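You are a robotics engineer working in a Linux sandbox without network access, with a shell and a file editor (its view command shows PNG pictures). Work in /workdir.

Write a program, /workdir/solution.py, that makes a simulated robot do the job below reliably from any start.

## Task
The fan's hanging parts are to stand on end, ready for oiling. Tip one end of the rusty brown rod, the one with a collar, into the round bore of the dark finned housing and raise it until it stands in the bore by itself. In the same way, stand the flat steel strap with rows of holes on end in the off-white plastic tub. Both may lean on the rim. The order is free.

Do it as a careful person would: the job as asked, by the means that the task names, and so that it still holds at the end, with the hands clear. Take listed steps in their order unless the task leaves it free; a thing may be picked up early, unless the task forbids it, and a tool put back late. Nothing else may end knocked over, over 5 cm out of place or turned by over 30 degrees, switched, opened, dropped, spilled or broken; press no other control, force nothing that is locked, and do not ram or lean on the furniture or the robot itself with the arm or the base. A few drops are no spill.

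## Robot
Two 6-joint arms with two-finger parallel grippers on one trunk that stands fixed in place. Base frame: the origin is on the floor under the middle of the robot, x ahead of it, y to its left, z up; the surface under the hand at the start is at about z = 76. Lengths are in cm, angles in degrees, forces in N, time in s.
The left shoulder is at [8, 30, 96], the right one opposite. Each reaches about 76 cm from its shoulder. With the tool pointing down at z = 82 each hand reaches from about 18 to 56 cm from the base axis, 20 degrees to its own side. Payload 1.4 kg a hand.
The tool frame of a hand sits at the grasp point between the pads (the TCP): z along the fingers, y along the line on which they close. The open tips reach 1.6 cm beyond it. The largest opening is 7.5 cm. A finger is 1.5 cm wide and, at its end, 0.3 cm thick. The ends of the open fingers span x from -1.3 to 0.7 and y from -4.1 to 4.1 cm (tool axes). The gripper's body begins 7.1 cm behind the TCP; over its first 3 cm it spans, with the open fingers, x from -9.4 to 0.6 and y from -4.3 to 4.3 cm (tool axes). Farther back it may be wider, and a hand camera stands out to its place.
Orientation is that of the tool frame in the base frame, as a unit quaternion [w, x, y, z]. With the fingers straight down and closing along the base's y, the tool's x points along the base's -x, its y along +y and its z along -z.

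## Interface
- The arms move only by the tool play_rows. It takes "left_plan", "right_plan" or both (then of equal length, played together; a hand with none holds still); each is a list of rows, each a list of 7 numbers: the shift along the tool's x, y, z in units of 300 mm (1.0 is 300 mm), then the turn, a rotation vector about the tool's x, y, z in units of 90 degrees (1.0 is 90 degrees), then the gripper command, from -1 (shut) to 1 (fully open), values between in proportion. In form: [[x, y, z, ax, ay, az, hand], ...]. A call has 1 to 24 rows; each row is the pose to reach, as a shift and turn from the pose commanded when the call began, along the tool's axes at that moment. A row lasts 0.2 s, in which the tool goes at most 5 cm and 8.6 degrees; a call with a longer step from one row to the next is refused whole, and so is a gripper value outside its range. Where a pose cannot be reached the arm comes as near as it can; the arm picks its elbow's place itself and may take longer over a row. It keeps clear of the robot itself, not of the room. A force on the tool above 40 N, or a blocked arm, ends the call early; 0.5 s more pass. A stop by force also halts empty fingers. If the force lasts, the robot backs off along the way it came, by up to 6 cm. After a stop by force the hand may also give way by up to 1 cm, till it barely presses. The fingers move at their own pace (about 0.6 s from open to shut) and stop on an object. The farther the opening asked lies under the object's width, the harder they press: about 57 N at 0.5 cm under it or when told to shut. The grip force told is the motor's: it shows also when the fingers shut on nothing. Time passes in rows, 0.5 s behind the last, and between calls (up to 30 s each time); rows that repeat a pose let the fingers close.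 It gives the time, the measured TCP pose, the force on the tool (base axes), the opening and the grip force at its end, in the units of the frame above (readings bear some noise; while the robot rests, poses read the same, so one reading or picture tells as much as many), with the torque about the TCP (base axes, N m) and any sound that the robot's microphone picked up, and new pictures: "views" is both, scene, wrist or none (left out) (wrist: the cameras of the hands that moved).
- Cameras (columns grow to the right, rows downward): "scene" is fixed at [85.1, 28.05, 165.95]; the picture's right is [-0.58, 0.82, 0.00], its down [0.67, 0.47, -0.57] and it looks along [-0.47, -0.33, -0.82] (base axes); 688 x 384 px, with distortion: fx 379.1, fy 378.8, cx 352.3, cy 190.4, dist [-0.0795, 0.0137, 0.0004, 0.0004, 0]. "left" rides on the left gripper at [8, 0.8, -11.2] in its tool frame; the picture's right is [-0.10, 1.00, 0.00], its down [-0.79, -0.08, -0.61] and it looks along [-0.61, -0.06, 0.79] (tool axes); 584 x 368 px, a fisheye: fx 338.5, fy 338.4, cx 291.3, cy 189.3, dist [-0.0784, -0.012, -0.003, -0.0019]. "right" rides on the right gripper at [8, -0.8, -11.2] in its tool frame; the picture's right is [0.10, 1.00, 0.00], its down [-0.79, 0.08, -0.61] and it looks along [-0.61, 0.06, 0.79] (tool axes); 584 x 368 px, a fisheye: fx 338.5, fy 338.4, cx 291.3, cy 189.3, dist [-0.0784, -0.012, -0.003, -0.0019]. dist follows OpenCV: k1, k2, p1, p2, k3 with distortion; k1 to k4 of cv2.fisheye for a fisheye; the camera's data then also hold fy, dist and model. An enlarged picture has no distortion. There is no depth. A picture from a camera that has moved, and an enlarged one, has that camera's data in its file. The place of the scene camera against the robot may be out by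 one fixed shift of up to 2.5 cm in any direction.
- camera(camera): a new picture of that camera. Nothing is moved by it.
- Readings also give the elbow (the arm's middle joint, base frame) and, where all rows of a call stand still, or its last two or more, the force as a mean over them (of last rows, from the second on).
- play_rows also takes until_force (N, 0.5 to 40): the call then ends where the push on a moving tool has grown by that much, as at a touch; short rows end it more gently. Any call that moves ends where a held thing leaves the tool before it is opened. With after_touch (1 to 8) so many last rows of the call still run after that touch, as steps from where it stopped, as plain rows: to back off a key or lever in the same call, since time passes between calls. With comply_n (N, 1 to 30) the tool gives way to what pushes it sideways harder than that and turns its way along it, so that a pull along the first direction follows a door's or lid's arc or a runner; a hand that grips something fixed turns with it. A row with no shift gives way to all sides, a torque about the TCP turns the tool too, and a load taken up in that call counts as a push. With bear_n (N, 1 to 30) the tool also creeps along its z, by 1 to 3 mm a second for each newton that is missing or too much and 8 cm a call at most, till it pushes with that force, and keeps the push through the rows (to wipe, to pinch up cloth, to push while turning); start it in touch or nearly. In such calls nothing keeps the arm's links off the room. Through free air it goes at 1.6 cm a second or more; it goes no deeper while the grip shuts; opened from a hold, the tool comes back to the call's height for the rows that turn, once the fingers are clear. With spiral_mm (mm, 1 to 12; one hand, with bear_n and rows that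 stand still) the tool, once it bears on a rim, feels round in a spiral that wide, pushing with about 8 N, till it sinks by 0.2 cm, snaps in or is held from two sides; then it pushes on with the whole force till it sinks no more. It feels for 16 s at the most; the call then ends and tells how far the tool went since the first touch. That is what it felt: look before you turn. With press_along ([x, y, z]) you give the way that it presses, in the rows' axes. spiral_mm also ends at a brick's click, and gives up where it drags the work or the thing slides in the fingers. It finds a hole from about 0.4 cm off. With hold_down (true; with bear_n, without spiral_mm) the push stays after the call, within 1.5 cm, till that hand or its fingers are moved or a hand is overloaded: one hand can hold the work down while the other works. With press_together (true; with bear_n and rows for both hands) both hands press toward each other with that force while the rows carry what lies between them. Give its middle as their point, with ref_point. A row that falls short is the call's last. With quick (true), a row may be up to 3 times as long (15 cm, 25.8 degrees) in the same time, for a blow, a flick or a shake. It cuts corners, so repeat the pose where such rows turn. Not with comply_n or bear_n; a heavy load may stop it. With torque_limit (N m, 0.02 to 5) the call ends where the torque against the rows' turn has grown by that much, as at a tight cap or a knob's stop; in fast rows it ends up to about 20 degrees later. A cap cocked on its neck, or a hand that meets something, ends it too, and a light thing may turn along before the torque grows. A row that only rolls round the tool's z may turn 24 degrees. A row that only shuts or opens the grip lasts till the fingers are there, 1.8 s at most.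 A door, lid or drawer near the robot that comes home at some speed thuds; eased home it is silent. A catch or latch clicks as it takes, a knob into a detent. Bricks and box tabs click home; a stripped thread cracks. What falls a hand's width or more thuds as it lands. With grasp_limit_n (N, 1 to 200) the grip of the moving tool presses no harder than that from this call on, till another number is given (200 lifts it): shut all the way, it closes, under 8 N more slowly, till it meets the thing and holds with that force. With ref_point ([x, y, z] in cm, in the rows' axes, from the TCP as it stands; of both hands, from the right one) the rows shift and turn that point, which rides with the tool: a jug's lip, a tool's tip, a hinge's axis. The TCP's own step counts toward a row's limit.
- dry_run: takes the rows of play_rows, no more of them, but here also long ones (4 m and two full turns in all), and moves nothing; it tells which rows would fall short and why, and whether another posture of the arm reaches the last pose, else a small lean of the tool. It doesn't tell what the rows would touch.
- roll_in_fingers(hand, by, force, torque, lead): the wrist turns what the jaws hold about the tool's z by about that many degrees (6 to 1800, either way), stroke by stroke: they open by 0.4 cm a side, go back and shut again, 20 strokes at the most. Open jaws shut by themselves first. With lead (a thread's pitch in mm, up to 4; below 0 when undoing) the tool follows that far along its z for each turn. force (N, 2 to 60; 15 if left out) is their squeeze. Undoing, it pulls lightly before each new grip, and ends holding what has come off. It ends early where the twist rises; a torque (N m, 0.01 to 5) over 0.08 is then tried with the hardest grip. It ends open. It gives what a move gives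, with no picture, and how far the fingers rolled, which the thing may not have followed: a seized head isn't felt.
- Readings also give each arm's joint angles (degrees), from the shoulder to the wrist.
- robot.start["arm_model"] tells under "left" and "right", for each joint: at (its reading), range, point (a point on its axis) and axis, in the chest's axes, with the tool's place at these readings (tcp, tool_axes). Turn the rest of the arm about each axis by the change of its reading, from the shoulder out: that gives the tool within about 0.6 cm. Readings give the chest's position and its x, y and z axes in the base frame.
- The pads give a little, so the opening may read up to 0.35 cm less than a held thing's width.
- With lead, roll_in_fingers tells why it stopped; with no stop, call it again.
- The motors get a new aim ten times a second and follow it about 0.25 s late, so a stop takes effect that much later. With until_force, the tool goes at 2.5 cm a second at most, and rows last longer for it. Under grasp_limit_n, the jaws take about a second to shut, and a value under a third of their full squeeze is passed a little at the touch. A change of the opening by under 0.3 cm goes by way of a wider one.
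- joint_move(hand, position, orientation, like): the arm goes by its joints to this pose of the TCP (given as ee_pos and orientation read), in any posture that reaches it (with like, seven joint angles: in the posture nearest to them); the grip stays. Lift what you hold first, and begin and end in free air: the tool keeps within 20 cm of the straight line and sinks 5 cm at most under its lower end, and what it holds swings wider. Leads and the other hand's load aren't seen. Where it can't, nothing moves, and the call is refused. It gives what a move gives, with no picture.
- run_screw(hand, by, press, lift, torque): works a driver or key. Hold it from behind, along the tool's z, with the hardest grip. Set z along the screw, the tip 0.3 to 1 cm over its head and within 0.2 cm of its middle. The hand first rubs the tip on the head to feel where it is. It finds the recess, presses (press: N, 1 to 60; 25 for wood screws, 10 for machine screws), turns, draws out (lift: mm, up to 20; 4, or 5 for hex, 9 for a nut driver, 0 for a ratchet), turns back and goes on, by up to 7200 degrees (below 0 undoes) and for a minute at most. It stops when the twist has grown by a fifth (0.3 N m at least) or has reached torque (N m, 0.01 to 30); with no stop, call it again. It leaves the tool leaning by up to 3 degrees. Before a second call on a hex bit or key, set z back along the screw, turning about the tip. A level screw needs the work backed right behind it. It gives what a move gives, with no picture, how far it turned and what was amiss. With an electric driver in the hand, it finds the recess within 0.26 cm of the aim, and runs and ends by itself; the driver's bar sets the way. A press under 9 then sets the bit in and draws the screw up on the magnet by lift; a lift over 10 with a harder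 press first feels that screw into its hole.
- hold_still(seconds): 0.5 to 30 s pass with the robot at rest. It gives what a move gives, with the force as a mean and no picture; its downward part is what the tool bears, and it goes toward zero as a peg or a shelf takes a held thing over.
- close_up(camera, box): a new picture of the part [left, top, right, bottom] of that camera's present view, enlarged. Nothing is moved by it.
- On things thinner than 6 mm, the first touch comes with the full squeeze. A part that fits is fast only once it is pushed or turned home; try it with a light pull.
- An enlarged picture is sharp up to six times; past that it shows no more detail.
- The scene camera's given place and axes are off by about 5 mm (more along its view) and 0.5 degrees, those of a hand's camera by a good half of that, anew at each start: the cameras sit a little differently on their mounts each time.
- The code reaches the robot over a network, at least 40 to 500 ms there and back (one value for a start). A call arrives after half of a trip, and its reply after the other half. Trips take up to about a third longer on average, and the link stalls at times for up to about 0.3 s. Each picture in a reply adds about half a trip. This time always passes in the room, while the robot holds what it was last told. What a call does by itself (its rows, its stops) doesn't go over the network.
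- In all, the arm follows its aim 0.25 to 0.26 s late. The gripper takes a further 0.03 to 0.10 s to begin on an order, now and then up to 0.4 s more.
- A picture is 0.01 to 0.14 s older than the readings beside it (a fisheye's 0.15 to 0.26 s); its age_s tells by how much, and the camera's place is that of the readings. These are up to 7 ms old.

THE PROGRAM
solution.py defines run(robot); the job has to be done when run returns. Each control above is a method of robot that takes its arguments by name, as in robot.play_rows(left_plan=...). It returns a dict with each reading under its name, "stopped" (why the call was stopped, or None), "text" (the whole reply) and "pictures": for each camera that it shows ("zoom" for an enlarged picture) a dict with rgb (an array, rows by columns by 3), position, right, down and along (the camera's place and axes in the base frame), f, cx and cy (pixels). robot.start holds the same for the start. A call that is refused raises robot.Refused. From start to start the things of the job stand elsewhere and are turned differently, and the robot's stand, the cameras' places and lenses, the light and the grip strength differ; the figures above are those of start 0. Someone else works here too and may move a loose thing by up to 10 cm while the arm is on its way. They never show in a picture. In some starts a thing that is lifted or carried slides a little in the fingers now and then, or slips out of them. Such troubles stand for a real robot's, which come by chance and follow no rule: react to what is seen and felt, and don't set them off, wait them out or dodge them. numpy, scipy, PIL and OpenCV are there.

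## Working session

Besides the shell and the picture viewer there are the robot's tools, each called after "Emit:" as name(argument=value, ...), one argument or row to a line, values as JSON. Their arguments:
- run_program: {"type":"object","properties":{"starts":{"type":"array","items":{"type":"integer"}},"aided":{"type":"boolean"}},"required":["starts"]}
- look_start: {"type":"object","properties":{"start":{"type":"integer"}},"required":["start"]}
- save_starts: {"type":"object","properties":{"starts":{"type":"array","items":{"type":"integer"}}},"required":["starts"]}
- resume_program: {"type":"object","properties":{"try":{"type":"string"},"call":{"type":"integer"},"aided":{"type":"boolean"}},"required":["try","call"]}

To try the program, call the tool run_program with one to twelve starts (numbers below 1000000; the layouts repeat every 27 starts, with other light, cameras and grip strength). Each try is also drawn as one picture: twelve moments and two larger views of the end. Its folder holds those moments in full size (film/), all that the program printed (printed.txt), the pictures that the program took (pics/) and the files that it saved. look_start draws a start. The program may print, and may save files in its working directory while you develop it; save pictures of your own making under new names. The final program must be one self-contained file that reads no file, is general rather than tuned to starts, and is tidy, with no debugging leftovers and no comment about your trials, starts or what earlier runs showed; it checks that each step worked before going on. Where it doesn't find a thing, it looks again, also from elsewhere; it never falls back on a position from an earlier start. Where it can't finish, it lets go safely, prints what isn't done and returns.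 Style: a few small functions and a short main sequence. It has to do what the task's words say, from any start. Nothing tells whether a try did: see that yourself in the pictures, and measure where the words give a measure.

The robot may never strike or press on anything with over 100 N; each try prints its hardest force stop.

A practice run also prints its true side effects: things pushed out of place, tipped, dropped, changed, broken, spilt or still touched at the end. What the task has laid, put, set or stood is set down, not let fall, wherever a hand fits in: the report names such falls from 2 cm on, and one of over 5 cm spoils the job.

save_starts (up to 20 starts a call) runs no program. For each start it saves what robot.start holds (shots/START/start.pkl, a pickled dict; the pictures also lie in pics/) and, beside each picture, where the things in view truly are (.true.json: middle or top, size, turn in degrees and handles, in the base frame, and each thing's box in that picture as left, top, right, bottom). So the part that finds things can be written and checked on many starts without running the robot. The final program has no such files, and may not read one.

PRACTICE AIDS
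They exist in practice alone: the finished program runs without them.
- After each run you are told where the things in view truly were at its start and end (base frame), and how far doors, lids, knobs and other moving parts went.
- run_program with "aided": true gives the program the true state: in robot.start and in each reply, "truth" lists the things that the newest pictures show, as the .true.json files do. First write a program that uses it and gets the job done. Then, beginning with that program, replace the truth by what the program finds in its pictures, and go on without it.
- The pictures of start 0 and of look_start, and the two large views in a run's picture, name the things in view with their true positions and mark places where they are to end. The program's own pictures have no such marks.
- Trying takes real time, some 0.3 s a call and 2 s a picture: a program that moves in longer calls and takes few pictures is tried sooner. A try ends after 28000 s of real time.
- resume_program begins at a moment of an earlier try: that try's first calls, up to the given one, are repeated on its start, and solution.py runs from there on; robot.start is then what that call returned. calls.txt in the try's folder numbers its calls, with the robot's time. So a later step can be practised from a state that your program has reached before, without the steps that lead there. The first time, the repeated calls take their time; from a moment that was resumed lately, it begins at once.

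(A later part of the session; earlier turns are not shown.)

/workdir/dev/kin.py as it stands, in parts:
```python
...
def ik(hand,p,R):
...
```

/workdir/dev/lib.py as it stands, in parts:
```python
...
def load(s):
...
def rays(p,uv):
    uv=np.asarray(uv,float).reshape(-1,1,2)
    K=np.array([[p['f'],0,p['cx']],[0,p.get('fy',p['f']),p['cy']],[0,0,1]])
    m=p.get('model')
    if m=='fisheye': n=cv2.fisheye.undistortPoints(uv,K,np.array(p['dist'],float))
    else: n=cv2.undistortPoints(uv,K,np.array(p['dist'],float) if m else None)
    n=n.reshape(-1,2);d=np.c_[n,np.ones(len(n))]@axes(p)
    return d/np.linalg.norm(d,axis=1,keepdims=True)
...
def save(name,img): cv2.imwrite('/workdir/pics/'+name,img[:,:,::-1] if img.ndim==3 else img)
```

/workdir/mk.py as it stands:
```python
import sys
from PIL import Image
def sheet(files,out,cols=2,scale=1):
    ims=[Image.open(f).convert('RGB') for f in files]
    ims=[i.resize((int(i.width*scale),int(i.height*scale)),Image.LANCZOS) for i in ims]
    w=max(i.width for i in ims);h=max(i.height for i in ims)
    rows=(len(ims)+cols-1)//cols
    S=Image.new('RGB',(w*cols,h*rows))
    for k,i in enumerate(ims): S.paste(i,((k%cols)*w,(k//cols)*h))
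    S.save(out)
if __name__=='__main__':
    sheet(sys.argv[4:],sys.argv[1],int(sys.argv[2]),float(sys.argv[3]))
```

```bash
cd /workdir/dev; cat m5.py | head -60; python3 - <<'E'
from kin import *
import pickle
np.set_printoptions(suppress=True,linewidth=200,precision=1)
for s in [0,25,17]:
    rows=pickle.load(open(f'err{s}.pkl','rb'))
    print('start',s)
    for h,q,P,R,y,n in rows:
        if h!='left': continue
        q2,_=ik(h,P+y[3:],Rot.from_rotvec(y[:3],degrees=True).as_matrix()@R);q1,_=ik(h,P,R)
        print(h[0],'%4d'%n,'q',q.round(0),'rot',R.T@y[:3],'pos',R.T@y[3:],'dq',q2-q1)
E
```

```text
from lib import *
for z in [83,84,85,86,87]:
    A=[]
    for s in range(40):
        d,T=load(s);A.append(ortho(d['pictures']['scene'],z,-25,25,-55,55,.15).mean(2))
    m=np.median(A,0);px=m[450:500].mean(0);py=m[:,150:230].mean(1)
    g=np.gradient(px);gy=np.gradient(py)
    print(z,'back',-25+.15*g[:160].argmin(),g[:160].min().round(1),'front',-25+.15*(240+g[240:290].argmin()),g[240:290].min().round(1),'y',-55+.15*gy[:150].argmin(),gy[:150].min().round(1),-55+.15*(600+gy[600:].argmax()),gy[600:].max().round(1))
start 0
l   97 q [  0.  16.  85.  42. -11. -16.] rot [-0.7  0.7  0.1] pos [0.9 0.5 0.2] dq [ 0.6 -0.4  1.9 -0.9  0.5 -0.8]
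l  319 q [ -4.  24.  65.  74. -20. -23.] rot [-1.3  0.4 -0.3] pos [ 0.7  0.2 -0.4] dq [ 0.3 -1.6  2.1 -0.6  1.3  0.1]
l  294 q [  5.  -0.  95.  59. -23.  40.] rot [-1.1 -0.5 -0.3] pos [ 0.6  0.4 -0.4] dq [-0.3 -1.6  1.   0.9  1.3  0.4]
l  185 q [-50.  31.  49.  67.  23.   2.] rot [-1.5  0.8  0.4] pos [0.2 0.3 0.9] dq [ 0.3  1.   0.2 -0.4  1.3 -0.4]
l  119 q [-11.   3.  89.  53. -22. -10.] rot [-1.2  0.3  0.4] pos [0.4 0.7 0.3] dq [ 0.4 -0.   1.1 -0.8  1.  -0.8]
l  325 q [-27.   2.  94.  56.  10.  -7.] rot [-1.5  1.1  0.1] pos [ 0.4  0.1 -0.4] dq [-0.8 -0.2 -0.2  1.5  2.   0.7]
l  447 q [-16.  20.  77.  53.   5. -57.] rot [-0.5  1.9  0.2] pos [ 0.5 -0.2 -0.5] dq [-0.3 -0.7  0.5  0.8  2.   0.2]
l  379 q [-20.   4. 101.  43. -11.  76.] rot [-1.  -1.3 -0.2] pos [ 0.   0.2 -0.1] dq [-0.6 -0.2 -0.3  1.1  1.8  0.7]
l  377 q [-34.  36.  58.  72.  26. -26.] rot [-0.7  1.9 -0. ] pos [ 0.5  0.3 -0.2] dq [ 0.   0.8 -1.7  2.5  1.4  0.7]
l  248 q [-10.  28.  66.  70.  -7.  -6.] rot [-0.9  0.6 -0.1] pos [ 0.9  0.4 -0.2] dq [ 0.3 -1.7  2.7 -0.4  0.9 -0.3]
l  151 q [  0.  -8. 101.  57.  -1.  17.] rot [-1.   0.6  0.3] pos [ 0.8  0.7 -0.7] dq [ 0.3 -1.8  1.   1.6  0.7 -0.6]
l  420 q [-29.  18.  74.  70. -22.  67.] rot [-0.5 -1.1 -0.4] pos [-0.  -0.2  0.1] dq [-0.6  0.3 -0.9  0.4  1.4  0.9]
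l  352 q [-28.   2.  99.  50. -11. -65.] rot [-0.6  1.7  0.1] pos [-0.1  0.1 -0. ] dq [-1.1  0.3 -0.5  0.2  2.4  0.9]
l  388 q [-35.  15.  83.  60.  -6.  74.] rot [-1.  -1.1 -0.2] pos [ 0.  -0.1  0.1] dq [-0.7  0.8 -1.5  1.4  1.6  0.8]
l  286 q [-34.  13.  85.  58. -12. -43.] rot [-1.2  1.3  0.1] pos [-0.1  0.1  0.1] dq [-0.8  0.6 -0.6  0.   2.1  0.7]
l  421 q [-47.  34.  48.  73.   8. -77.] rot [ 0.2  2.1 -0. ] pos [0.3 0.6 0.2] dq [-0.1  3.3 -5.5  2.9  2.   0.2]
start 25
l   85 q [  0.  16.  85.  42. -10. -16.] rot [-0.6 -0.5  0.6] pos [-0.8  0.6 -0.2] dq [ 0.4  1.  -2.7  1.1  0.2 -0.8]
l  178 q [ -5.  24.  65.  74. -20. -23.] rot [-1.6 -1.3  1.6] pos [-0.6  0.3 -0.2] dq [-0.3 -0.3 -0.2 -1.5  1.  -0.6]
l  271 q [  5.  -0.  95.  59. -23.  40.] rot [ 0.5 -0.9  0.9] pos [-1.  -0.7 -0.8] dq [ 0.7  1.3 -3.8  1.6 -0.2 -1.1]
l  137 q [-50.  30.  51.  66.  22.   2.] rot [ 0.1 -1.3  0.2] pos [-1.3 -0.2 -0.5] dq [-0.6  2.5 -6.   2.3  0.3 -0.2]
l   77 q [-11.   3.  89.  52. -22. -10.] rot [-0.8 -1.1  0.8] pos [-1.1  0.2  0. ] dq [-0.3  1.  -2.1 -0.3  0.7 -0.1]
l  140 q [-27.   1.  94.  56.  10.  -8.] rot [-0.2 -1.5  0.5] pos [-1.1  0.1 -0.7] dq [-0.4  0.3 -2.4  0.6  0.2 -0.4]
l  303 q [-16.  19.  78.  53.   5. -58.] rot [-2.1 -0.4  0.6] pos [-0.4  0.1 -0.8] dq [-0.9 -1.9  1.8 -1.8  1.3 -0.1]
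l  342 q [-20.   5. 101.  43. -11.  76.] rot [ 1.5 -0.8  0.1] pos [-0.4 -1.  -0.6] dq [ 0.2  0.  -1.7  0.1  0.3  0. ]
l  193 q [-34.  36.  57.  72.  26. -26.] rot [-0.4 -0.9 -0.1] pos [-0.6  0.1 -0.5] dq [-0.5  0.4 -1.7  0.5  0.1  0.2]
l  177 q [-10.  28.  66.  70.  -7.  -7.] rot [-0.6 -1.2  1.2] pos [-0.6  0.1 -0.3] dq [-0.1 -0.1 -0.7 -0.5  0.5 -1. ]
l  107 q [ -0.  -8. 101.  57.  -0.  18.] rot [ 0.3 -0.8  0.7] pos [-1.2 -0.2 -0.9] dq [ 0.4  1.1 -3.8  1.9 -0.3 -1. ]
l  447 q [-29.  18.  74.  70. -22.  67.] rot [ 2.1 -0.9  0.9] pos [-0.2 -0.9 -0.4] dq [ 0.1 -0.2 -0.9 -1.3  0.  -0.1]
l  238 q [-28.   2.  99.  50. -11. -64.] rot [-2.  -1.   0.9] pos [-0.6  0.4 -0.4] dq [-0.5 -1.2  0.6 -1.7  0.2  0. ]
l  457 q [-35.  15.  83.  60.  -6.  74.] rot [ 2.3 -0.7  0.3] pos [ 0.3 -0.9 -0.5] dq [-0.7 -0.8  0.1 -1.7  0.4  0.6]
l  202 q [-34.  13.  85.  58. -12. -43.] rot [-1.6 -1.1  1.4] pos [-0.8  0.3 -0.2] dq [-0.7 -0.3 -0.3 -1.4  0.7 -0.4]
l  375 q [-47.  34.  47.  74.   8. -77.] rot [-2.2 -0.1  0. ] pos [-0.7  0.7 -0.6] dq [-0.9 -0.3 -0.6 -1.3  0.9  0.5]
start 17
l   63 q [ -0.  16.  85.  42. -10. -15.] rot [ 1.3  0.  -1.9] pos [-0.4 -0.6 -0.2] dq [-0.2  0.5 -1.7  1.5 -1.1  2. ]
l  202 q [ -5.  25.  64.  74. -20. -23.] rot [ 2.2  0.6 -4.2] pos [-0.5  0.6 -0.4] dq [ 1.8  4.4 -7.4  5.2 -2.3  1.9]
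l  385 q [  5.   0.  95.  59. -23.  40.] rot [ 1.4  1.  -2.5] pos [ 0.1 -0.4 -0. ] dq [ 0.3  0.1  0.1 -0.3 -1.8  2.2]
l  198 q [-50.  31.  49.  68.  23.   2.] rot [ 1.5  1.6 -2.9] pos [ 0.8  0.1 -0.2] dq [ 0.9 -0.8  0.9  1.3 -2.   2.6]
l   69 q [-11.   3.  90.  52. -22. -10.] rot [ 1.1 -0.1 -2.5] pos [ 0.9 -0.3  0. ] dq [ 0.7 -1.5  3.1 -1.2 -1.5  1.8]
l  256 q [-27.   2.  94.  56.  10.  -8.] rot [ 2.6  1.1 -3.4] pos [0.1 0.6 0.2] dq [ 2.8  1.2 -1.7  1.6 -3.7  1. ]
l  242 q [-16.  20.  77.  53.   4. -58.] rot [ 3.3 -0.6 -3.3] pos [0.2 0.5 0.5] dq [ 1.9  3.9 -6.3  4.7 -3.2  1.8]
l  359 q [-21.   4. 101.  43. -11.  76.] rot [-0.3  1.  -2.5] pos [-0.5  0.2  0.1] dq [ 1.4  0.4  0.2  0.1 -1.6  1.2]
l  261 q [-34.  37.  56.  73.  26. -26.] rot [ 2.9  0.3 -3.1] pos [0.4 0.5 0.7] dq [ 2.3  1.9 -3.4  2.2 -3.1  1.4]
l  201 q [-10.  27.  66.  70.  -7.  -6.] rot [ 2.2  0.8 -3.5] pos [-0.3  0.2 -0.1] dq [ 1.4  2.3 -3.9  2.8 -2.5  2. ]
l  202 q [ -0.  -8. 100.  58.   0.  18.] rot [ 1.9  0.4 -2.9] pos [ 0.1 -0.7  0.2] dq [ 0.2 -0.1  0.6 -0.7 -2.1  2.7]
l  484 q [-29.  18.  74.  69. -22.  67.] rot [-0.3  1.4 -3.5] pos [-0.9  0.2 -0.7] dq [ 2.2  1.1 -2.   2.7 -1.9  0.9]
l  228 q [-28.   2.  99.  50. -11. -64.] rot [ 2.3 -0.4 -3.8] pos [ 0.8 -0.3 -0.4] dq [ 2.2  0.9 -2.   3.5 -2.4  1.4]
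l  425 q [-35.  15.  83.  60.  -6.  75.] rot [-0.3  1.5 -2.8] pos [-0.8  0.4 -0.2] dq [ 2.1 -0.1  0.4  0.6 -2.1  0.8]
l  287 q [-33.  14.  85.  58. -12. -43.] rot [ 2.7 -0.1 -3.9] pos [ 1.1  0.1 -0.3] dq [ 2.7  0.7 -1.   2.7 -3.1  1. ]
l  392 q [-47.  34.  47.  73.   8. -77.] rot [ 2.8 -1.7 -3.3] pos [ 1.5 -0.8  0.4] dq [ 2.7  0.6 -1.1  2.6 -3.5  1.1]
```

```bash
cd /workdir/dev; python3 - <<'E'
from lib import *
import glob
for s in [1,3,7,8,16,18,20,22,24,26]:
    D=pickle.load(open(f'../runs/009_start{s}/data.pkl','rb'))
    out=[]
    for h in ['left','right']:
        for v in D['views']:
            g=v['pictures'][h]['rgb']; out.append('%3d/%2d'%(np.percentile(g.mean(2),90),100*(g.min(2)>250).mean()))
        out.append('|')
    for t in D['tiles']:
        g=t['rgb']; out.append('%3d/%2d'%(np.percentile(g.mean(2),90),100*(g.min(2)>250).mean()))
    print('%2d'%s,*out)
E
cd ..; python3 mk.py pics/a.png 3 0.8 runs/009_start20/pics/*left.png runs/009_start20/pics/*right.png; ls runs/009_start20/pics
```

```text
 1 202/ 0 244/ 0 230/ 0 | 209/ 0 235/ 1 194/ 0 | 134/ 0 187/ 0 166/ 0 154/ 0 204/ 0 189/ 0 167/ 0 224/ 0 196/ 0
 3 174/ 0 173/ 0 170/ 0 | 175/ 0 181/ 0 144/ 0 | 138/ 0 185/ 0 203/ 0 158/ 0 226/ 0 166/ 0 160/ 0 203/ 0 107/ 0
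 7 189/ 0 239/ 1 220/ 0 | 236/ 3 218/ 0 206/ 0 | 133/ 0 205/ 0 173/ 0 158/ 0 208/ 0 195/ 0 227/ 0 218/ 0 201/ 0
 8 191/ 0 194/ 0 237/ 0 | 214/ 0 223/ 0 162/ 0 | 109/ 0 185/ 0 179/ 0 157/ 0 201/ 0 187/ 0 209/ 0 203/ 0 186/ 0
16 188/ 0 205/ 0 186/ 0 | 194/ 0 194/ 0 139/ 0 | 177/ 0 198/ 0 198/ 0 181/ 0 218/ 0 199/ 0 241/ 1 218/ 2 180/ 0
18 189/ 0 190/ 0 170/ 0 | 199/ 0 189/ 0 137/ 0 | 160/ 0 117/ 0 184/ 0 169/ 0 204/ 0 196/ 0 206/ 0 204/ 0 179/ 0
20 231/ 7 255/21 255/24 | 205/ 0 217/ 0 180/ 0 | 164/ 0 146/ 0 175/ 0 185/ 0 226/ 0 193/ 0 204/ 0 216/ 0 184/ 0
22 199/ 0 186/ 0 168/ 0 | 183/ 0 171/ 0 144/ 0 | 125/ 0 179/ 0 216/ 0 160/ 0 236/ 0 188/ 6 154/ 0 189/ 0  96/ 0
24 195/ 0 217/ 0 191/ 0 | 213/ 0 217/ 0 169/ 0 | 128/ 0 210/ 0 168/ 0 129/ 0 209/ 0 195/ 0 152/ 0 217/ 0 197/ 0
26 179/ 0 214/ 0 233/ 0 | 203/ 0 210/ 0 181/ 0 | 226/ 2 245/ 5 154/ 0 245/ 4 247/ 4 178/ 0 184/ 0 180/ 0 199/ 0
000_left.json
000_left.png
000_right.json
000_right.png
000_scene.json
000_scene.png
003_left.json
003_left.png
003_right.json
003_right.png
005_left.json
005_left.png
005_right.json
005_right.png
006_left.json
006_left.png
006_right.json
006_right.png
008_scene.json
008_scene.png
009_zoom.json
009_zoom.png
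010_zoom.json
010_zoom.png
011_zoom.json
011_zoom.png
012_zoom.json
012_zoom.png
013_zoom.json
013_zoom.png
014_zoom.json
014_zoom.png
015_zoom.json
015_zoom.png
016_zoom.json
016_zoom.png
017_zoom.json
017_zoom.png
```

View /workdir/pics/a.png

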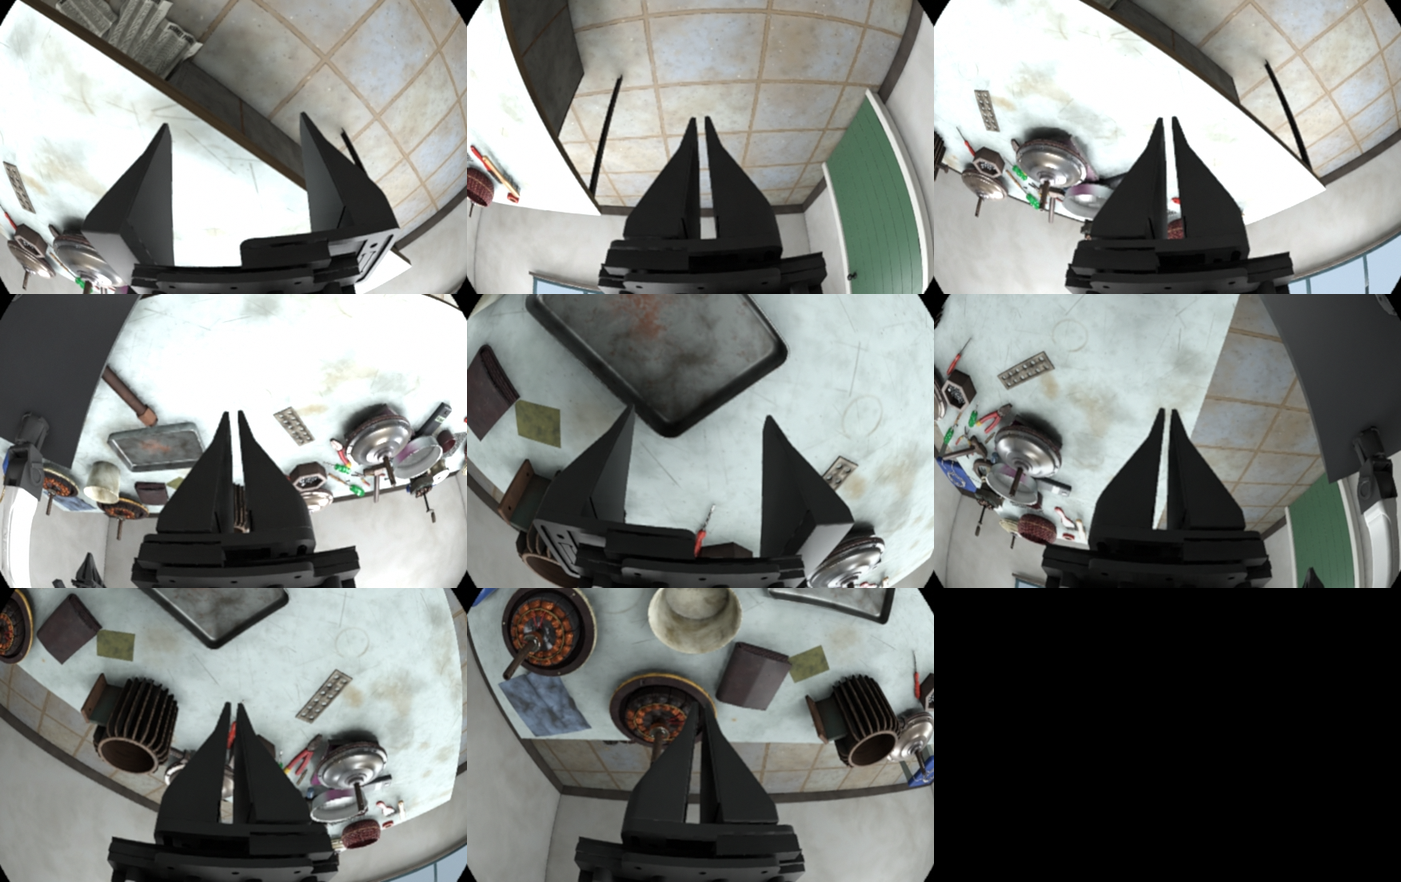

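```bash
cd /workdir; cat runs/009_start20/pics/009_zoom.json; echo; cat runs/009_start20/pics/013_zoom.json; echo; cat runs/009_start20/pics/008_scene.json; echo; python3 - <<'E'
import pickle
D=pickle.load(open('runs/009_start20/data.pkl','rb'))
print(D['scene']['text']); print({k:(v if k!='rgb' else v.shape) for k,v in D['views'][0]['pictures']['left'].items()}); print(D['tiles'][0].keys())
E
cat runs/009_start20/calls.txt | cut -c1-150 | head -30; python3 mk.py pics/a.png 2 1 runs/009_start22/pics/008_scene.png runs/009_start26/pics/008_scene.png runs/009_start8/pics/008_scene.png runs/009_start7/pics/008_scene.png
```

```text
{"position": [48.88, -99.37, 147.3], "right": [0.9785, 0.2065, 0.0], "down": [0.1335, -0.6328, -0.7627], "along": [-0.1575, 0.7463, -0.6467], "f": 1207.6, "cx": 982.8, "cy": 530.9, "age_s": 0.068}
{"position": [48.88, -99.37, 147.3], "right": [0.9785, 0.2065, 0.0], "down": [0.1335, -0.6328, -0.7627], "along": [-0.1575, 0.7463, -0.6467], "f": 1302.6, "cx": 367.9, "cy": 186.6, "age_s": 0.073}
{"position": [48.88, -99.37, 147.3], "right": [0.9785, 0.2065, 0.0], "down": [0.1335, -0.6328, -0.7627], "along": [-0.1575, 0.7463, -0.6467], "f": 460.7, "cx": 352.3, "cy": 190.4, "fy": 460.4, "dist": [-0.0795, 0.0137, 0.0004, 0.0004, 0], "model": "radial", "age_s": 0.094}
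t: 18.7
left_ee_pos: [33.4, 29.92, 102.75]
left_orientation: [0.423, -0.001, 0.906, 0.001]
left_contact_force: [1.0, -0.7, 2.3]
left_mean force: [1.66, -1.13, 2.32]
left_moment: [0.0, 0.02, 0.04]
left_gripper_width: 0.47
left_grasp_force: 0.0
left_joint angles: [0.4, -34.8, 0.0, 129.7, 35.2, 90.4, 0.3]
left_elbow: [-6.81, 30.24, 117.61]
right_ee_pos: [33.36, -30.14, 102.68]
right_orientation: [0.418, 0.003, 0.908, 0.001]
right_contact_force: [0.9, -1.1, 2.4]
right_mean force: [1.06, -0.81, 2.57]
right_moment: [0.0, 0.08, 0.04]
right_gripper_width: 0.34
right_grasp_force: 0.0
right_joint angles: [-0.5, -34.5, 0.0, 129.4, 35.7, 89.6, 0.0]
right_elbow: [-7.07, -29.86, 117.78]
left joints allow a turn about the tool's z of: [120.0, -120.0]
right joints allow a turn about the tool's z of: [120.0, -120.0]
chest position: [-0.0, -0.0, 95.98]
chest axes: [[1.0, 0.0, 0.0], [0.0, 1.0, 0.0], [0.0, 0.0, 1.0]]
{'position': array([ 17.99,  45.28, 112.53]), 'right': array([-0.7033,  0.7103,  0.0301]), 'down': array([0.4519, 0.4139, 0.7903]), 'along': array([ 0.5488,  0.5694, -0.6119]), 'f': 338.5, 'cx': 291.3, 'cy': 189.3, 'fy': 338.4, 'dist': array([-0.0784, -0.012 , -0.003 , -0.0019]), 'model': 'fisheye', 'age_s': 0.199, 'rgb': (368, 584, 3)}
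dict_keys(['position', 'right', 'down', 'along', 'f', 'cx', 'cy', 'age_s', 'rgb'])
1 1.3 s play_rows
2 2.5 s play_rows
3 6.5 s play_rows
4 10.5 s play_rows
5 14.6 s play_rows
6 18.7 s play_rows
7 18.9 s close_up
8 19.2 s close_up
9 19.5 s close_up
10 19.8 s close_up
11 20.0 s close_up
12 20.3 s close_up
13 20.5 s close_up
14 20.8 s close_up
15 21.0 s close_up
```

View /workdir/pics/a.png

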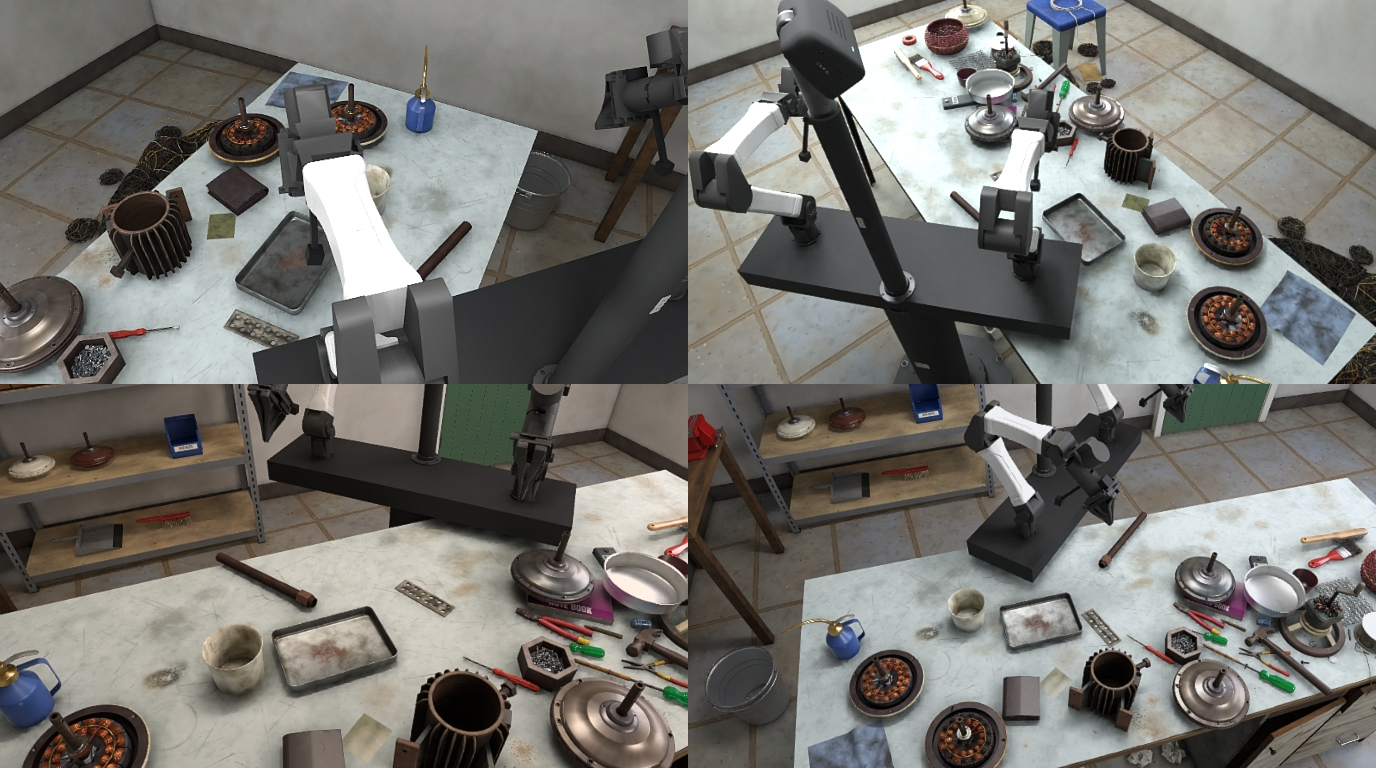

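```bash
mkdir -p /workdir/src && cd /workdir/src && cat > p1_robot.py <<'E'
"""Stand the rod in the finned housing and the slotted strap in the plastic tub.

Lengths are in cm and angles in degrees; a pose is a 4x4 matrix in the robot's base frame.
"""
import itertools

import cv2
import numpy as np
from scipy import ndimage
from scipy.optimize import least_squares
from scipy.spatial.transform import Rotation

TABLE = 76.0


class Trouble(Exception):
    """A step did not go as planned."""


# ---------------------------------------------------------------- geometry

inv = np.linalg.inv
norm = np.linalg.norm


def shift(x=0.0, y=0.0, z=0.0):
    offset = np.stack(np.broadcast_arrays(x, y, z), -1)
    pose = np.tile(np.eye(4), offset.shape[:-1] + (1, 1))
    pose[..., :3, 3] = offset
    return pose


def spin(axis, degrees):
    angle = np.radians(degrees)
    i, j = {"x": (1, 2), "y": (2, 0), "z": (0, 1)}[axis]
    pose = np.tile(np.eye(4), np.shape(angle) + (1, 1))
    pose[..., i, i] = pose[..., j, j] = np.cos(angle)
    pose[..., j, i], pose[..., i, j] = np.sin(angle), -np.sin(angle)
    return pose


def to_pose(twist):
    """The pose that six numbers give: a shift and a rotation vector."""
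    pose = shift(*twist[:3])
    pose[:3, :3] = Rotation.from_rotvec(twist[3:], degrees=True).as_matrix()
    return pose


def to_twist(pose):
    return np.r_[pose[:3, 3], Rotation.from_matrix(pose[:3, :3]).as_rotvec(degrees=True)]


def origin(pose):
    return pose[..., :3, 3]


def apply(pose, points):
    return points @ np.swapaxes(pose[..., :3, :3], -1, -2) + pose[..., None, :3, 3]


def grid(*axes):
    return np.stack(np.meshgrid(*axes, indexing="ij"), -1)


def box(xs, ys, zs, count=2):
    return grid(*(np.linspace(*span, count) for span in (xs, ys, zs))).reshape(-1, 3)


def circle(radius, count):
    angle = np.arange(count) * 2 * np.pi / count
    return radius * np.c_[np.cos(angle), np.sin(angle), 0 * angle]


# ---------------------------------------------------------------- the robot's build

SIDE = {"left": 1, "right": -1}
UPPER_ARM, FOREARM, WRIST_LINK, KINK = 26.4, 25.2, 7.4, 13.77
WRIST = np.array([-4.37, 0.0, -16.64])
JOINT_LOW = np.array([-140, -88, 13.8, -88, -88, -118])
JOINT_HIGH = np.array([140, 118, 175, 88, 88, 118])
PLINTH = np.array([[-10, 16], [-44.5, 44.5], [80, 86]])
COLUMN = np.array([[-4, 4], [-4, 4], [86, 150]])
FINGERTIP = np.array([-0.3, 0.0, 1.6])
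OPEN = 7.5


def arm_base(hand):
    return np.array([6.0, 30.0 * SIDE[hand], 96.0])


def links(hand, q):
    """Poses of shoulder, elbow, forearm's end, wrist and tool at the joint angles q."""
    q = np.moveaxis(np.asarray(q, float), -1, 0)
    shoulder = shift(*arm_base(hand)) @ spin("z", q[0]) @ shift(x=2) @ spin("y", q[1])
    elbow = shoulder @ shift(z=UPPER_ARM) @ spin("y", q[2] - KINK)
    forearm = elbow @ shift(z=FOREARM) @ spin("y", q[3] + KINK)
    wrist = forearm @ shift(z=WRIST_LINK)
    tool = wrist @ spin("x", -q[4]) @ spin("z", -q[5]) @ shift(*-WRIST)
    return shoulder, elbow, forearm, wrist, tool


def forward(hand, q):
    return links(hand, q)[-1]


def inverse(hand, tool):
    """Joint angles for a tool pose, and the room (about cm) left to the arm's limits."""
    x, y, z = np.moveaxis(origin(tool @ shift(*WRIST)) - arm_base(hand), -1, 0)
    yaw = np.degrees(np.arctan2(y, x))
    turned = spin("z", -yaw) @ tool
    side = np.degrees(np.arcsin(np.clip(turned[..., 1, 2], -1, 1)))
    pitch = (np.degrees(np.arctan2(turned[..., 0, 2], turned[..., 2, 2])) + 45) % 360 - 45
    roll = np.degrees(np.arctan2(-turned[..., 1, 0], turned[..., 1, 1]))
    out = np.hypot(x, y) - 2 - WRIST_LINK * np.sin(np.radians(pitch))
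    up = z - WRIST_LINK * np.cos(np.radians(pitch))
    span = np.hypot(out, up)
    bend = np.arccos(np.clip((span**2 - UPPER_ARM**2 - FOREARM**2) / (2 * UPPER_ARM * FOREARM), -1, 1))
    shoulder = np.degrees(np.arctan2(out, up) - np.arctan2(FOREARM * np.sin(bend), UPPER_ARM + FOREARM * np.cos(bend)))
    elbow = np.degrees(bend) + KINK
    q = np.stack([yaw, shoulder, elbow, pitch - shoulder - elbow, side, roll], -1)
    to_limits = np.minimum(q - JOINT_LOW, JOINT_HIGH - q).min(-1)
    return q, np.minimum(UPPER_ARM + FOREARM - span, to_limits / 4)


def hand_parts(width):
    """The fingers, body, motor, camera and camera stalk as convex point sets in the tool frame."""
    parts = []
    for side in (1, -1):
        tip = box((-1.2, 0.6), (side * width / 2, side * (width / 2 + 0.4)), (1.6, 1.6))
        root = box((-9.4, 0.6), (side * width / 2, side * (width / 2 + 2.7)), (-7.1, -7.1))
        parts.append(np.concatenate([tip + (root - tip) * share for share in np.linspace(0, 1, 4)]))
    return parts + [box((-9.4, 0.6), (-4.4, 4.4), (-10.1, -7.1), 3), box((-7.9, -0.9), (-3.5, 3.5), (-20, -10), 3),
                    box((7.4, 11.2), (-2.5, 2.5), (-14.8, -11.2)), box((0, 7.4), (-1, 1), (-14.5, -12.5))]


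def arm_parts(hand, q, width):
    """The whole arm as convex point sets in the base frame."""
    *joints, tool = links(hand, q)
    joints = [arm_base(hand) - (0, 0, 6)] + [origin(joint) for joint in joints]
    ball = np.concatenate([apply(spin("y", turn), circle(5, 8)) for turn in (0, 45, 90, 135)])
    limbs = [(np.linspace(a, b, 4)[:, None] + ball).reshape(-1, 3) for a, b in zip(joints, joints[1:])]
    return limbs + [apply(tool, part) for part in hand_parts(width)]
E
cd /workdir/dev && python3 - <<'E'
import sys; sys.path.insert(0,'/workdir/src')
import numpy as np, kin, p1_robot as P
rng=np.random.default_rng(0)
q=rng.uniform([-60,0,60,-30,-60,-100],[60,50,120,40,60,100],(5,6))
for h in ['left','right']:
    p,R=kin.fk(h,q);T=P.forward(h,q)
    print(np.abs(T[:,:3,3]-p).max(),np.abs(T[:,:3,:3]-R).max(),np.abs(P.inverse(h,T)[0]-q).max())
E
```

```text
2.842170943040401e-14 2.7755575615628914e-16 3.552713678800501e-14
2.842170943040401e-14 2.7755575615628914e-16 3.552713678800501e-14
```

```bash
cd /workdir/src && cat > p2_view.py <<'E'


# ---------------------------------------------------------------- pictures

WORKSPACE = np.array([[-5.0, 100.0], [-90.0, 90.0]])


def plane(bounds, step, z):
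    return grid(*(np.arange(low, high, step) for low, high in bounds), [z])[:, :, 0]


def around(centre, half):
    return np.add.outer(centre[:2], [-half, half])


def blur(image, weight, sigma):
    """Gaussian mean of the image over the weighted pixels."""
    weight = weight.astype(np.float32)
    return cv2.GaussianBlur(image * weight, (0, 0), sigma) / (cv2.GaussianBlur(weight, (0, 0), sigma) + 1e-5)


class View:
    """A picture with its camera. Colours are relative to the bench top, and NaN where the robot is in the way."""

    def __init__(self, camera, picture, arms):
        self.camera, self.picture = camera, picture
        self.q = arms[camera].angles() if camera in arms else None
        self.given = shift(*picture["position"])
        self.given[:3, :3] = np.transpose([picture["right"], picture["down"], picture["along"]])
        self.pose = self.given
        self.matrix = np.array([[picture["f"], 0, picture["cx"]], [0, picture.get("fy", picture["f"]), picture["cy"]], [0, 0, 1]])
        self.colour = picture["rgb"].astype(np.float32)
        self.colour[self.hidden(arms)] = np.nan
        seen = self.sample(plane(WORKSPACE, 1.0, TABLE)).reshape(-1, 3)
        seen = seen[np.isfinite(seen[:, 0])]
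        seen = seen[np.argsort(seen.sum(1))] if len(seen) > 20 else np.full((20, 3), np.nan)
        self.colour /= np.median(seen[int(0.6 * len(seen)):int(0.95 * len(seen))], 0) + 1

    def project(self, points):
        """Pixels of points in the base frame; NaN for those far off the camera's axis."""
        x, y, z = np.moveaxis((points - origin(self.pose)) @ self.pose[:3, :3], -1, 0)
        off_axis = np.hypot(x, y) + 1e-9
        angle = np.arctan2(off_axis, z)
        angle = np.where(angle < 1.3, angle, np.nan)
        k = self.picture.get("dist", (0, 0))
        radius = angle if self.picture.get("model") == "fisheye" else np.tan(angle)
        higher = radius**6 * (k[2] + k[3] * radius**2) if self.picture.get("model") == "fisheye" else 0
        scale = radius * (1 + k[0] * radius**2 + k[1] * radius**4 + higher) / off_axis
        return np.stack([x * scale, y * scale], -1) * self.matrix.diagonal()[:2] + self.matrix[:2, 2]

    def hidden(self, arms):
        """Mask of the pixels that show the robot or lie outside the lens's circle."""
        parts = [box(*PLINTH, 12), box(*COLUMN, 12)]
        for arm in arms.values():
            parts += arm_parts(arm.hand, arm.angles(), arm.width())
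        mask = np.zeros(self.colour.shape[:2], np.uint8)
        for part in parts:
            pixels = self.project(part)
            pixels = pixels[np.isfinite(pixels[:, 0])].astype(np.int32)
            if len(pixels) > 2 and norm(part.mean(0) - origin(self.pose)) > 5:
                cv2.fillConvexPoly(mask, cv2.convexHull(pixels), 1)
        if self.q is not None:
            rows, columns = np.indices(mask.shape)
            mask[np.hypot(columns - self.matrix[0, 2], rows - self.matrix[1, 2]) > 305] = 1
        return cv2.dilate(mask, np.ones((11, 11))) > 0

    def sample(self, points, image=None):
        """Colours seen along the lines of sight through a 2-D array of points."""
        pixels = np.nan_to_num(self.project(points), nan=-9).astype(np.float32)
        image = self.colour if image is None else image
        return cv2.remap(image, pixels, None, cv2.INTER_LINEAR, borderValue=(np.nan,) * 4)

    def find_marks(self):
        """Scratches and stains of the bench top: their directions from the camera, and descriptors."""
        coarse = plane(WORKSPACE, 2.0, TABLE)
        near = coarse[np.isfinite(self.sample(coarse)[..., 0]) & (norm(coarse - origin(self.pose), axis=-1) < self.matrix[0, 0] / 5)]
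        self.rays, self.marks = np.zeros((0, 3)), np.zeros((0, 128), np.float32)
        if len(near) < 20:
            return
        points = plane(np.c_[near.min(0), near.max(0)][:2], 0.12, TABLE)
        grey = np.nan_to_num(self.sample(points).mean(-1))
        light = cv2.erode(np.uint8(grey > 0.55), np.ones((5, 5)))
        grey = np.log(grey + 0.1)
        detail = np.clip(128 + 1500 * light * (blur(grey, light, 1.2) - blur(grey, light, 10)), 0, 255)
        keys, marks = cv2.SIFT_create(2500, contrastThreshold=0.015).detectAndCompute(np.uint8(detail), light)
        if keys:
            places = points[0, 0] + 0.12 * np.array([(key.pt[1], key.pt[0], 0) for key in keys])
            self.rays = apply(inv(self.pose), places)
            self.marks = np.sqrt(marks / marks.sum(1, keepdims=True))


def on_table(poses, rays):
    """Where rays, given in their cameras' frames, meet the bench top."""
    way = np.einsum("...ij,...j->...i", poses[..., :3, :3], rays)
    return (origin(poses) + way * (TABLE - poses[..., 2, 3:]) / way[..., 2:])[..., :2]


def common_marks(a, b):
    """Pairs of rays along which two views see the same marks."""
    at_a, at_b = on_table(a.pose, a.rays), on_table(b.pose, b.rays)
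    if min(len(at_a), len(at_b)) < 20:
        return []
    alike = np.where(cdist(at_a, at_b) < 7, a.marks @ b.marks.T, 0)
    second, first = np.partition(alike, -2, axis=1)[:, -2:].T
    i = np.flatnonzero((second > 0) & (1 - first < 0.64 * (1 - second)))
    j = alike[i].argmax(1)
    if len(set(j)) < 15:
        return []
    agree = cv2.findHomography(at_a[i], at_b[j], cv2.RANSAC, 0.3)[1].ravel() > 0
    i, j = i[agree], j[agree]
    return list(zip(a.rays[i], b.rays[j]))[::1 + len(i) // 50] if len(set(j)) >= 15 else []


def adjust(views, matches):
    """Correct the cameras' poses so that matched marks coincide. Returns each arm's joint errors."""
    handheld = {hand: [n for n, view in enumerate(views) if view.camera == hand] for hand in SIDE}
    q = {hand: np.array([views[n].q for n in handheld[hand]]) for hand in SIDE}
    mounts = {hand: inv(forward(hand, q[hand])) @ [views[n].given for n in handheld[hand]] for hand in SIDE}
    scene = [n for n, view in enumerate(views) if view.camera == "scene"]
    first, second, rays_a, rays_b = (np.array([match[k] for match in matches]) for k in range(4))
    spread = np.array([[1.2] * 3 + [0.4] * 3] + [[0.2] * 3 + [0.25] * 3] * 2 + [[1.3] * 6] * 2 + [[0.4] * 6] * sum(map(len, q.values())))

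    def unpack(x):
        x = x.reshape(-1, 6) * spread
        poses = np.array([view.given for view in views])
        poses[scene] = poses[scene] @ to_pose(x[0])
        own = dict(zip(SIDE, np.split(x[5:], [len(q["left"])])))
        for k, hand in enumerate(SIDE):
            poses[handheld[hand]] = forward(hand, q[hand] + x[3 + k] + own[hand]) @ mounts[hand] @ to_pose(x[1 + k])
        return poses, {hand: (x[3 + k], own[hand][-1]) for k, hand in enumerate(SIDE)}

    def misfit(x):
        poses = unpack(x)[0]
        gaps = (on_table(poses[first], rays_a) - on_table(poses[second], rays_b)).ravel() / 0.2
        return np.r_[x, gaps / (1 + gaps**2) ** 0.25]

    x = np.zeros(spread.size)
    poses, errors = unpack(least_squares(misfit, x, method="lm", max_nfev=12 * len(x)).x if matches else x)
    for view, pose in zip(views, poses):
        view.pose = pose
    return errors
E
sed -i 's/^from scipy.spatial.transform import Rotation/from scipy.spatial.distance import cdist\nfrom scipy.spatial.transform import Rotation/' p1_robot.py
cat > /workdir/dev/off.py <<'E'
"""offline helpers"""
import sys,pickle,time,glob,json,warnings
import numpy as np, cv2
np.set_printoptions(suppress=True,linewidth=200,precision=2)
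import lib
src=''.join(open(f).read() for f in sorted(glob.glob('/workdir/src/p*.py')))
open('/workdir/dev/work.py','w').write(src)
import work as W
from work import *
def rq(hand,r):
    T=shift(*r[hand+'_ee_pos']);T[:3,:3]=Rotation.from_quat(r[hand+'_orientation'],scalar_first=True).as_matrix()
    return inverse(hand,T)[0]
class FA:
    def __init__(s,hand,r): s.hand,s.r=hand,r
    def angles(s): return rq(s.hand,s.r)
    def width(s): return s.r[s.hand+'_gripper_width']
def arms_of(r): return {h:FA(h,r) for h in SIDE}
def truths(s):
    T=lib.load(s%27)[1];out={}
    for n,t in T.items():
        for k,key in dict(rod='down-rod',strap='strap',tub='plastic tub',housing='bore').items():
            if key in n: out[k]=t
    return out
def old_dump(s):
    D=pickle.load(open(f'/workdir/runs/009_start{s}/data.pkl','rb'))
    return [View('scene',t,arms_of(D['scene'])) for t in D['tiles']]+[View(h,r['pictures'][h],arms_of(r)) for r in D['views'] for h in SIDE]
def u8(c,g=200): 
    o=np.clip(np.nan_to_num(c)*g,0,255).astype(np.uint8);o[np.isnan(c[...,0])]=(0,0,120);return o
def sheet(ims,cols,name,scale=1):
    h=max(i.shape[0] for i in ims);w=max(i.shape[1] for i in ims);rows=-(-len(ims)//cols)
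    S=np.zeros((rows*h,cols*w,3),np.uint8)
    for k,i in enumerate(ims):
        if i.ndim==2: i=np.dstack([i]*3)
        S[k//cols*h:k//cols*h+i.shape[0],k%cols*w:k%cols*w+i.shape[1]]=i
    if scale!=1: S=cv2.resize(S,None,fx=scale,fy=scale,interpolation=cv2.INTER_AREA if scale<1 else cv2.INTER_LINEAR)
    lib.save(name,S)
E
cd /workdir/dev && cat > v1.py <<'E'
from off import *
ims=[]
for s,ks in [(20,[12,13]),(22,[4,7]),(26,[3,4]),(8,[11,1])]:
    t=time.time();V=old_dump(s);print(time.time()-t)
    for k in ks:
        v=V[k];o=v.picture['rgb'].astype(float);m=np.isnan(v.colour[...,0]);o[m]=o[m]*.8+[50,0,0];ims.append(o.astype(np.uint8))
D=pickle.load(open('/workdir/runs/009_start8/data.pkl','rb'));v=View('left',D['start']['pictures']['left'],arms_of(D['start']))
o=v.picture['rgb'].astype(float);m=np.isnan(v.colour[...,0]);o[m]=o[m]*.8+[50,0,0];ims.append(o.astype(np.uint8))
sheet(ims,3,'a.png',.7)
E
python3 v1.py
```

```text
0.5295391082763672
0.5645856857299805
0.4571974277496338
0.4451484680175781
```

View /workdir/pics/a.png

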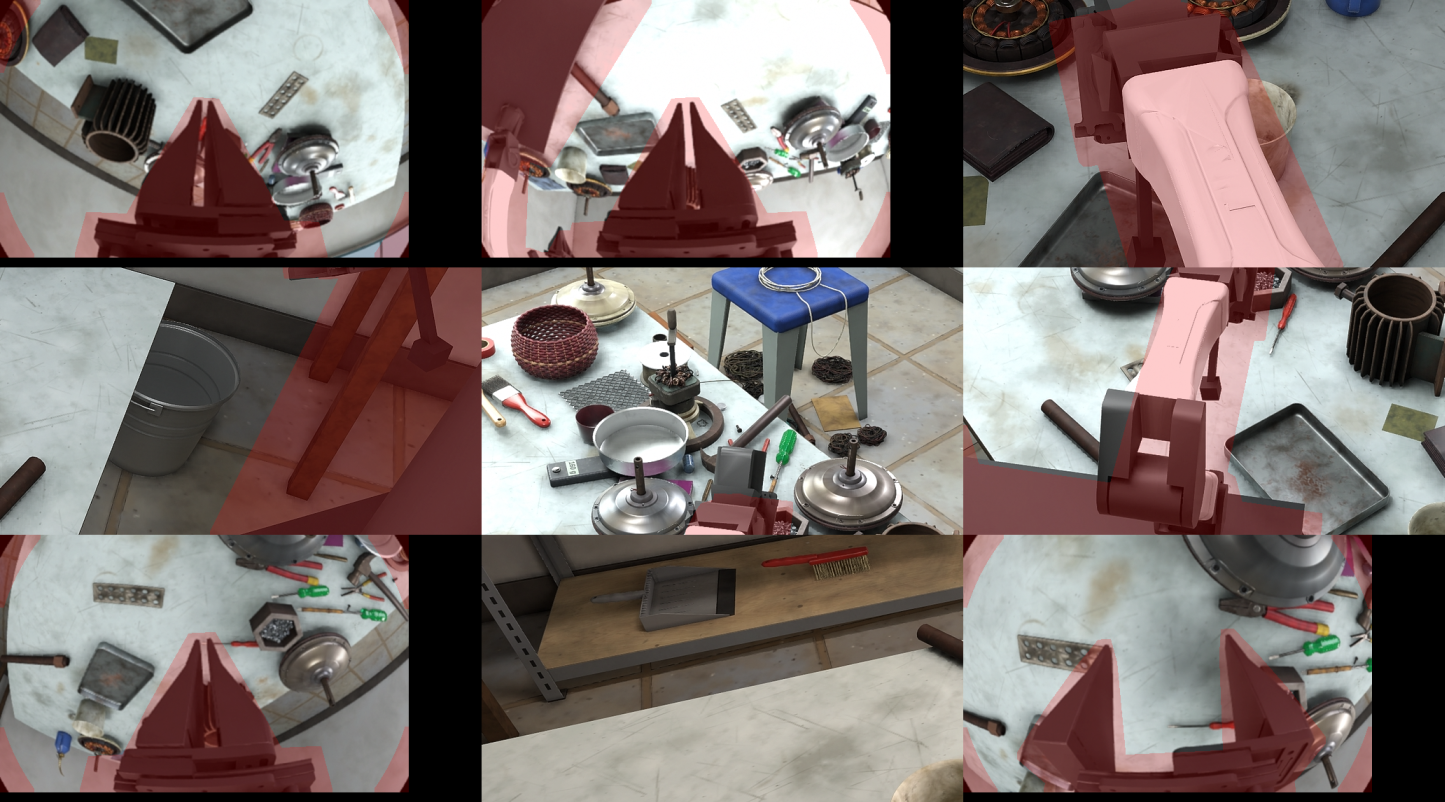

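```bash
cd /workdir/src && sed -i 's/COLUMN = np.array(\[\[-4, 4\], \[-4, 4\], \[86, 150\]\])/COLUMN = np.array([[-2.5, 2.5], [-2.5, 2.5], [86, 150]])/' p1_robot.py && cd /workdir/dev && cat > v2.py <<'E'
from off import *
warnings.simplefilter('ignore')
ALL={}
for s in [1,3,7,8,16,18,20,22,24,26]:
    t=time.time();V=old_dump(s)
    for v in V: v.find_marks()
    t1=time.time();M=[];cnt=np.zeros(15,int)
    for i,j in itertools.combinations(range(len(V)),2):
        if V[i].camera==V[j].camera=='scene': continue
        m=common_marks(V[i],V[j]);M+=[(i,j,a,b) for a,b in m];cnt[[i,j]]+=len(m)
    t2=time.time();E=adjust(V,M);t3=time.time()
    g=np.array([norm(on_table(V[i].pose,a)-on_table(V[j].pose,b)) for i,j,a,b in M])
    print(s,'t %.1f %.1f %.1f'%(t1-t,t2-t1,t3-t2),'marks',[len(v.rays) for v in V],'\n   cnt',cnt,'gap',np.percentile(g,[50,90,99]),'scene',to_twist(inv(V[0].given)@V[0].pose),E['left'][0].round(1),E['right'][0].round(1))
    ALL[s]=V
pickle.dump(ALL,open('/tmp/all.pkl','wb'))
E
python3 v2.py
```

```text
Traceback (most recent call last):
  File "/workdir/dev/v2.py", line 6, in <module>
    for v in V: v.find_marks()
                ~~~~~~~~~~~~^^
  File "/workdir/dev/work.py", line 227, in find_marks
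    detail = np.clip(128 + 1500 * light * (blur(grey, light, 1.2) - blur(grey, light, 10)), 0, 255)
                           ~~~~~^~~~~~~
OverflowError: Python integer 1500 out of bounds for uint8
```

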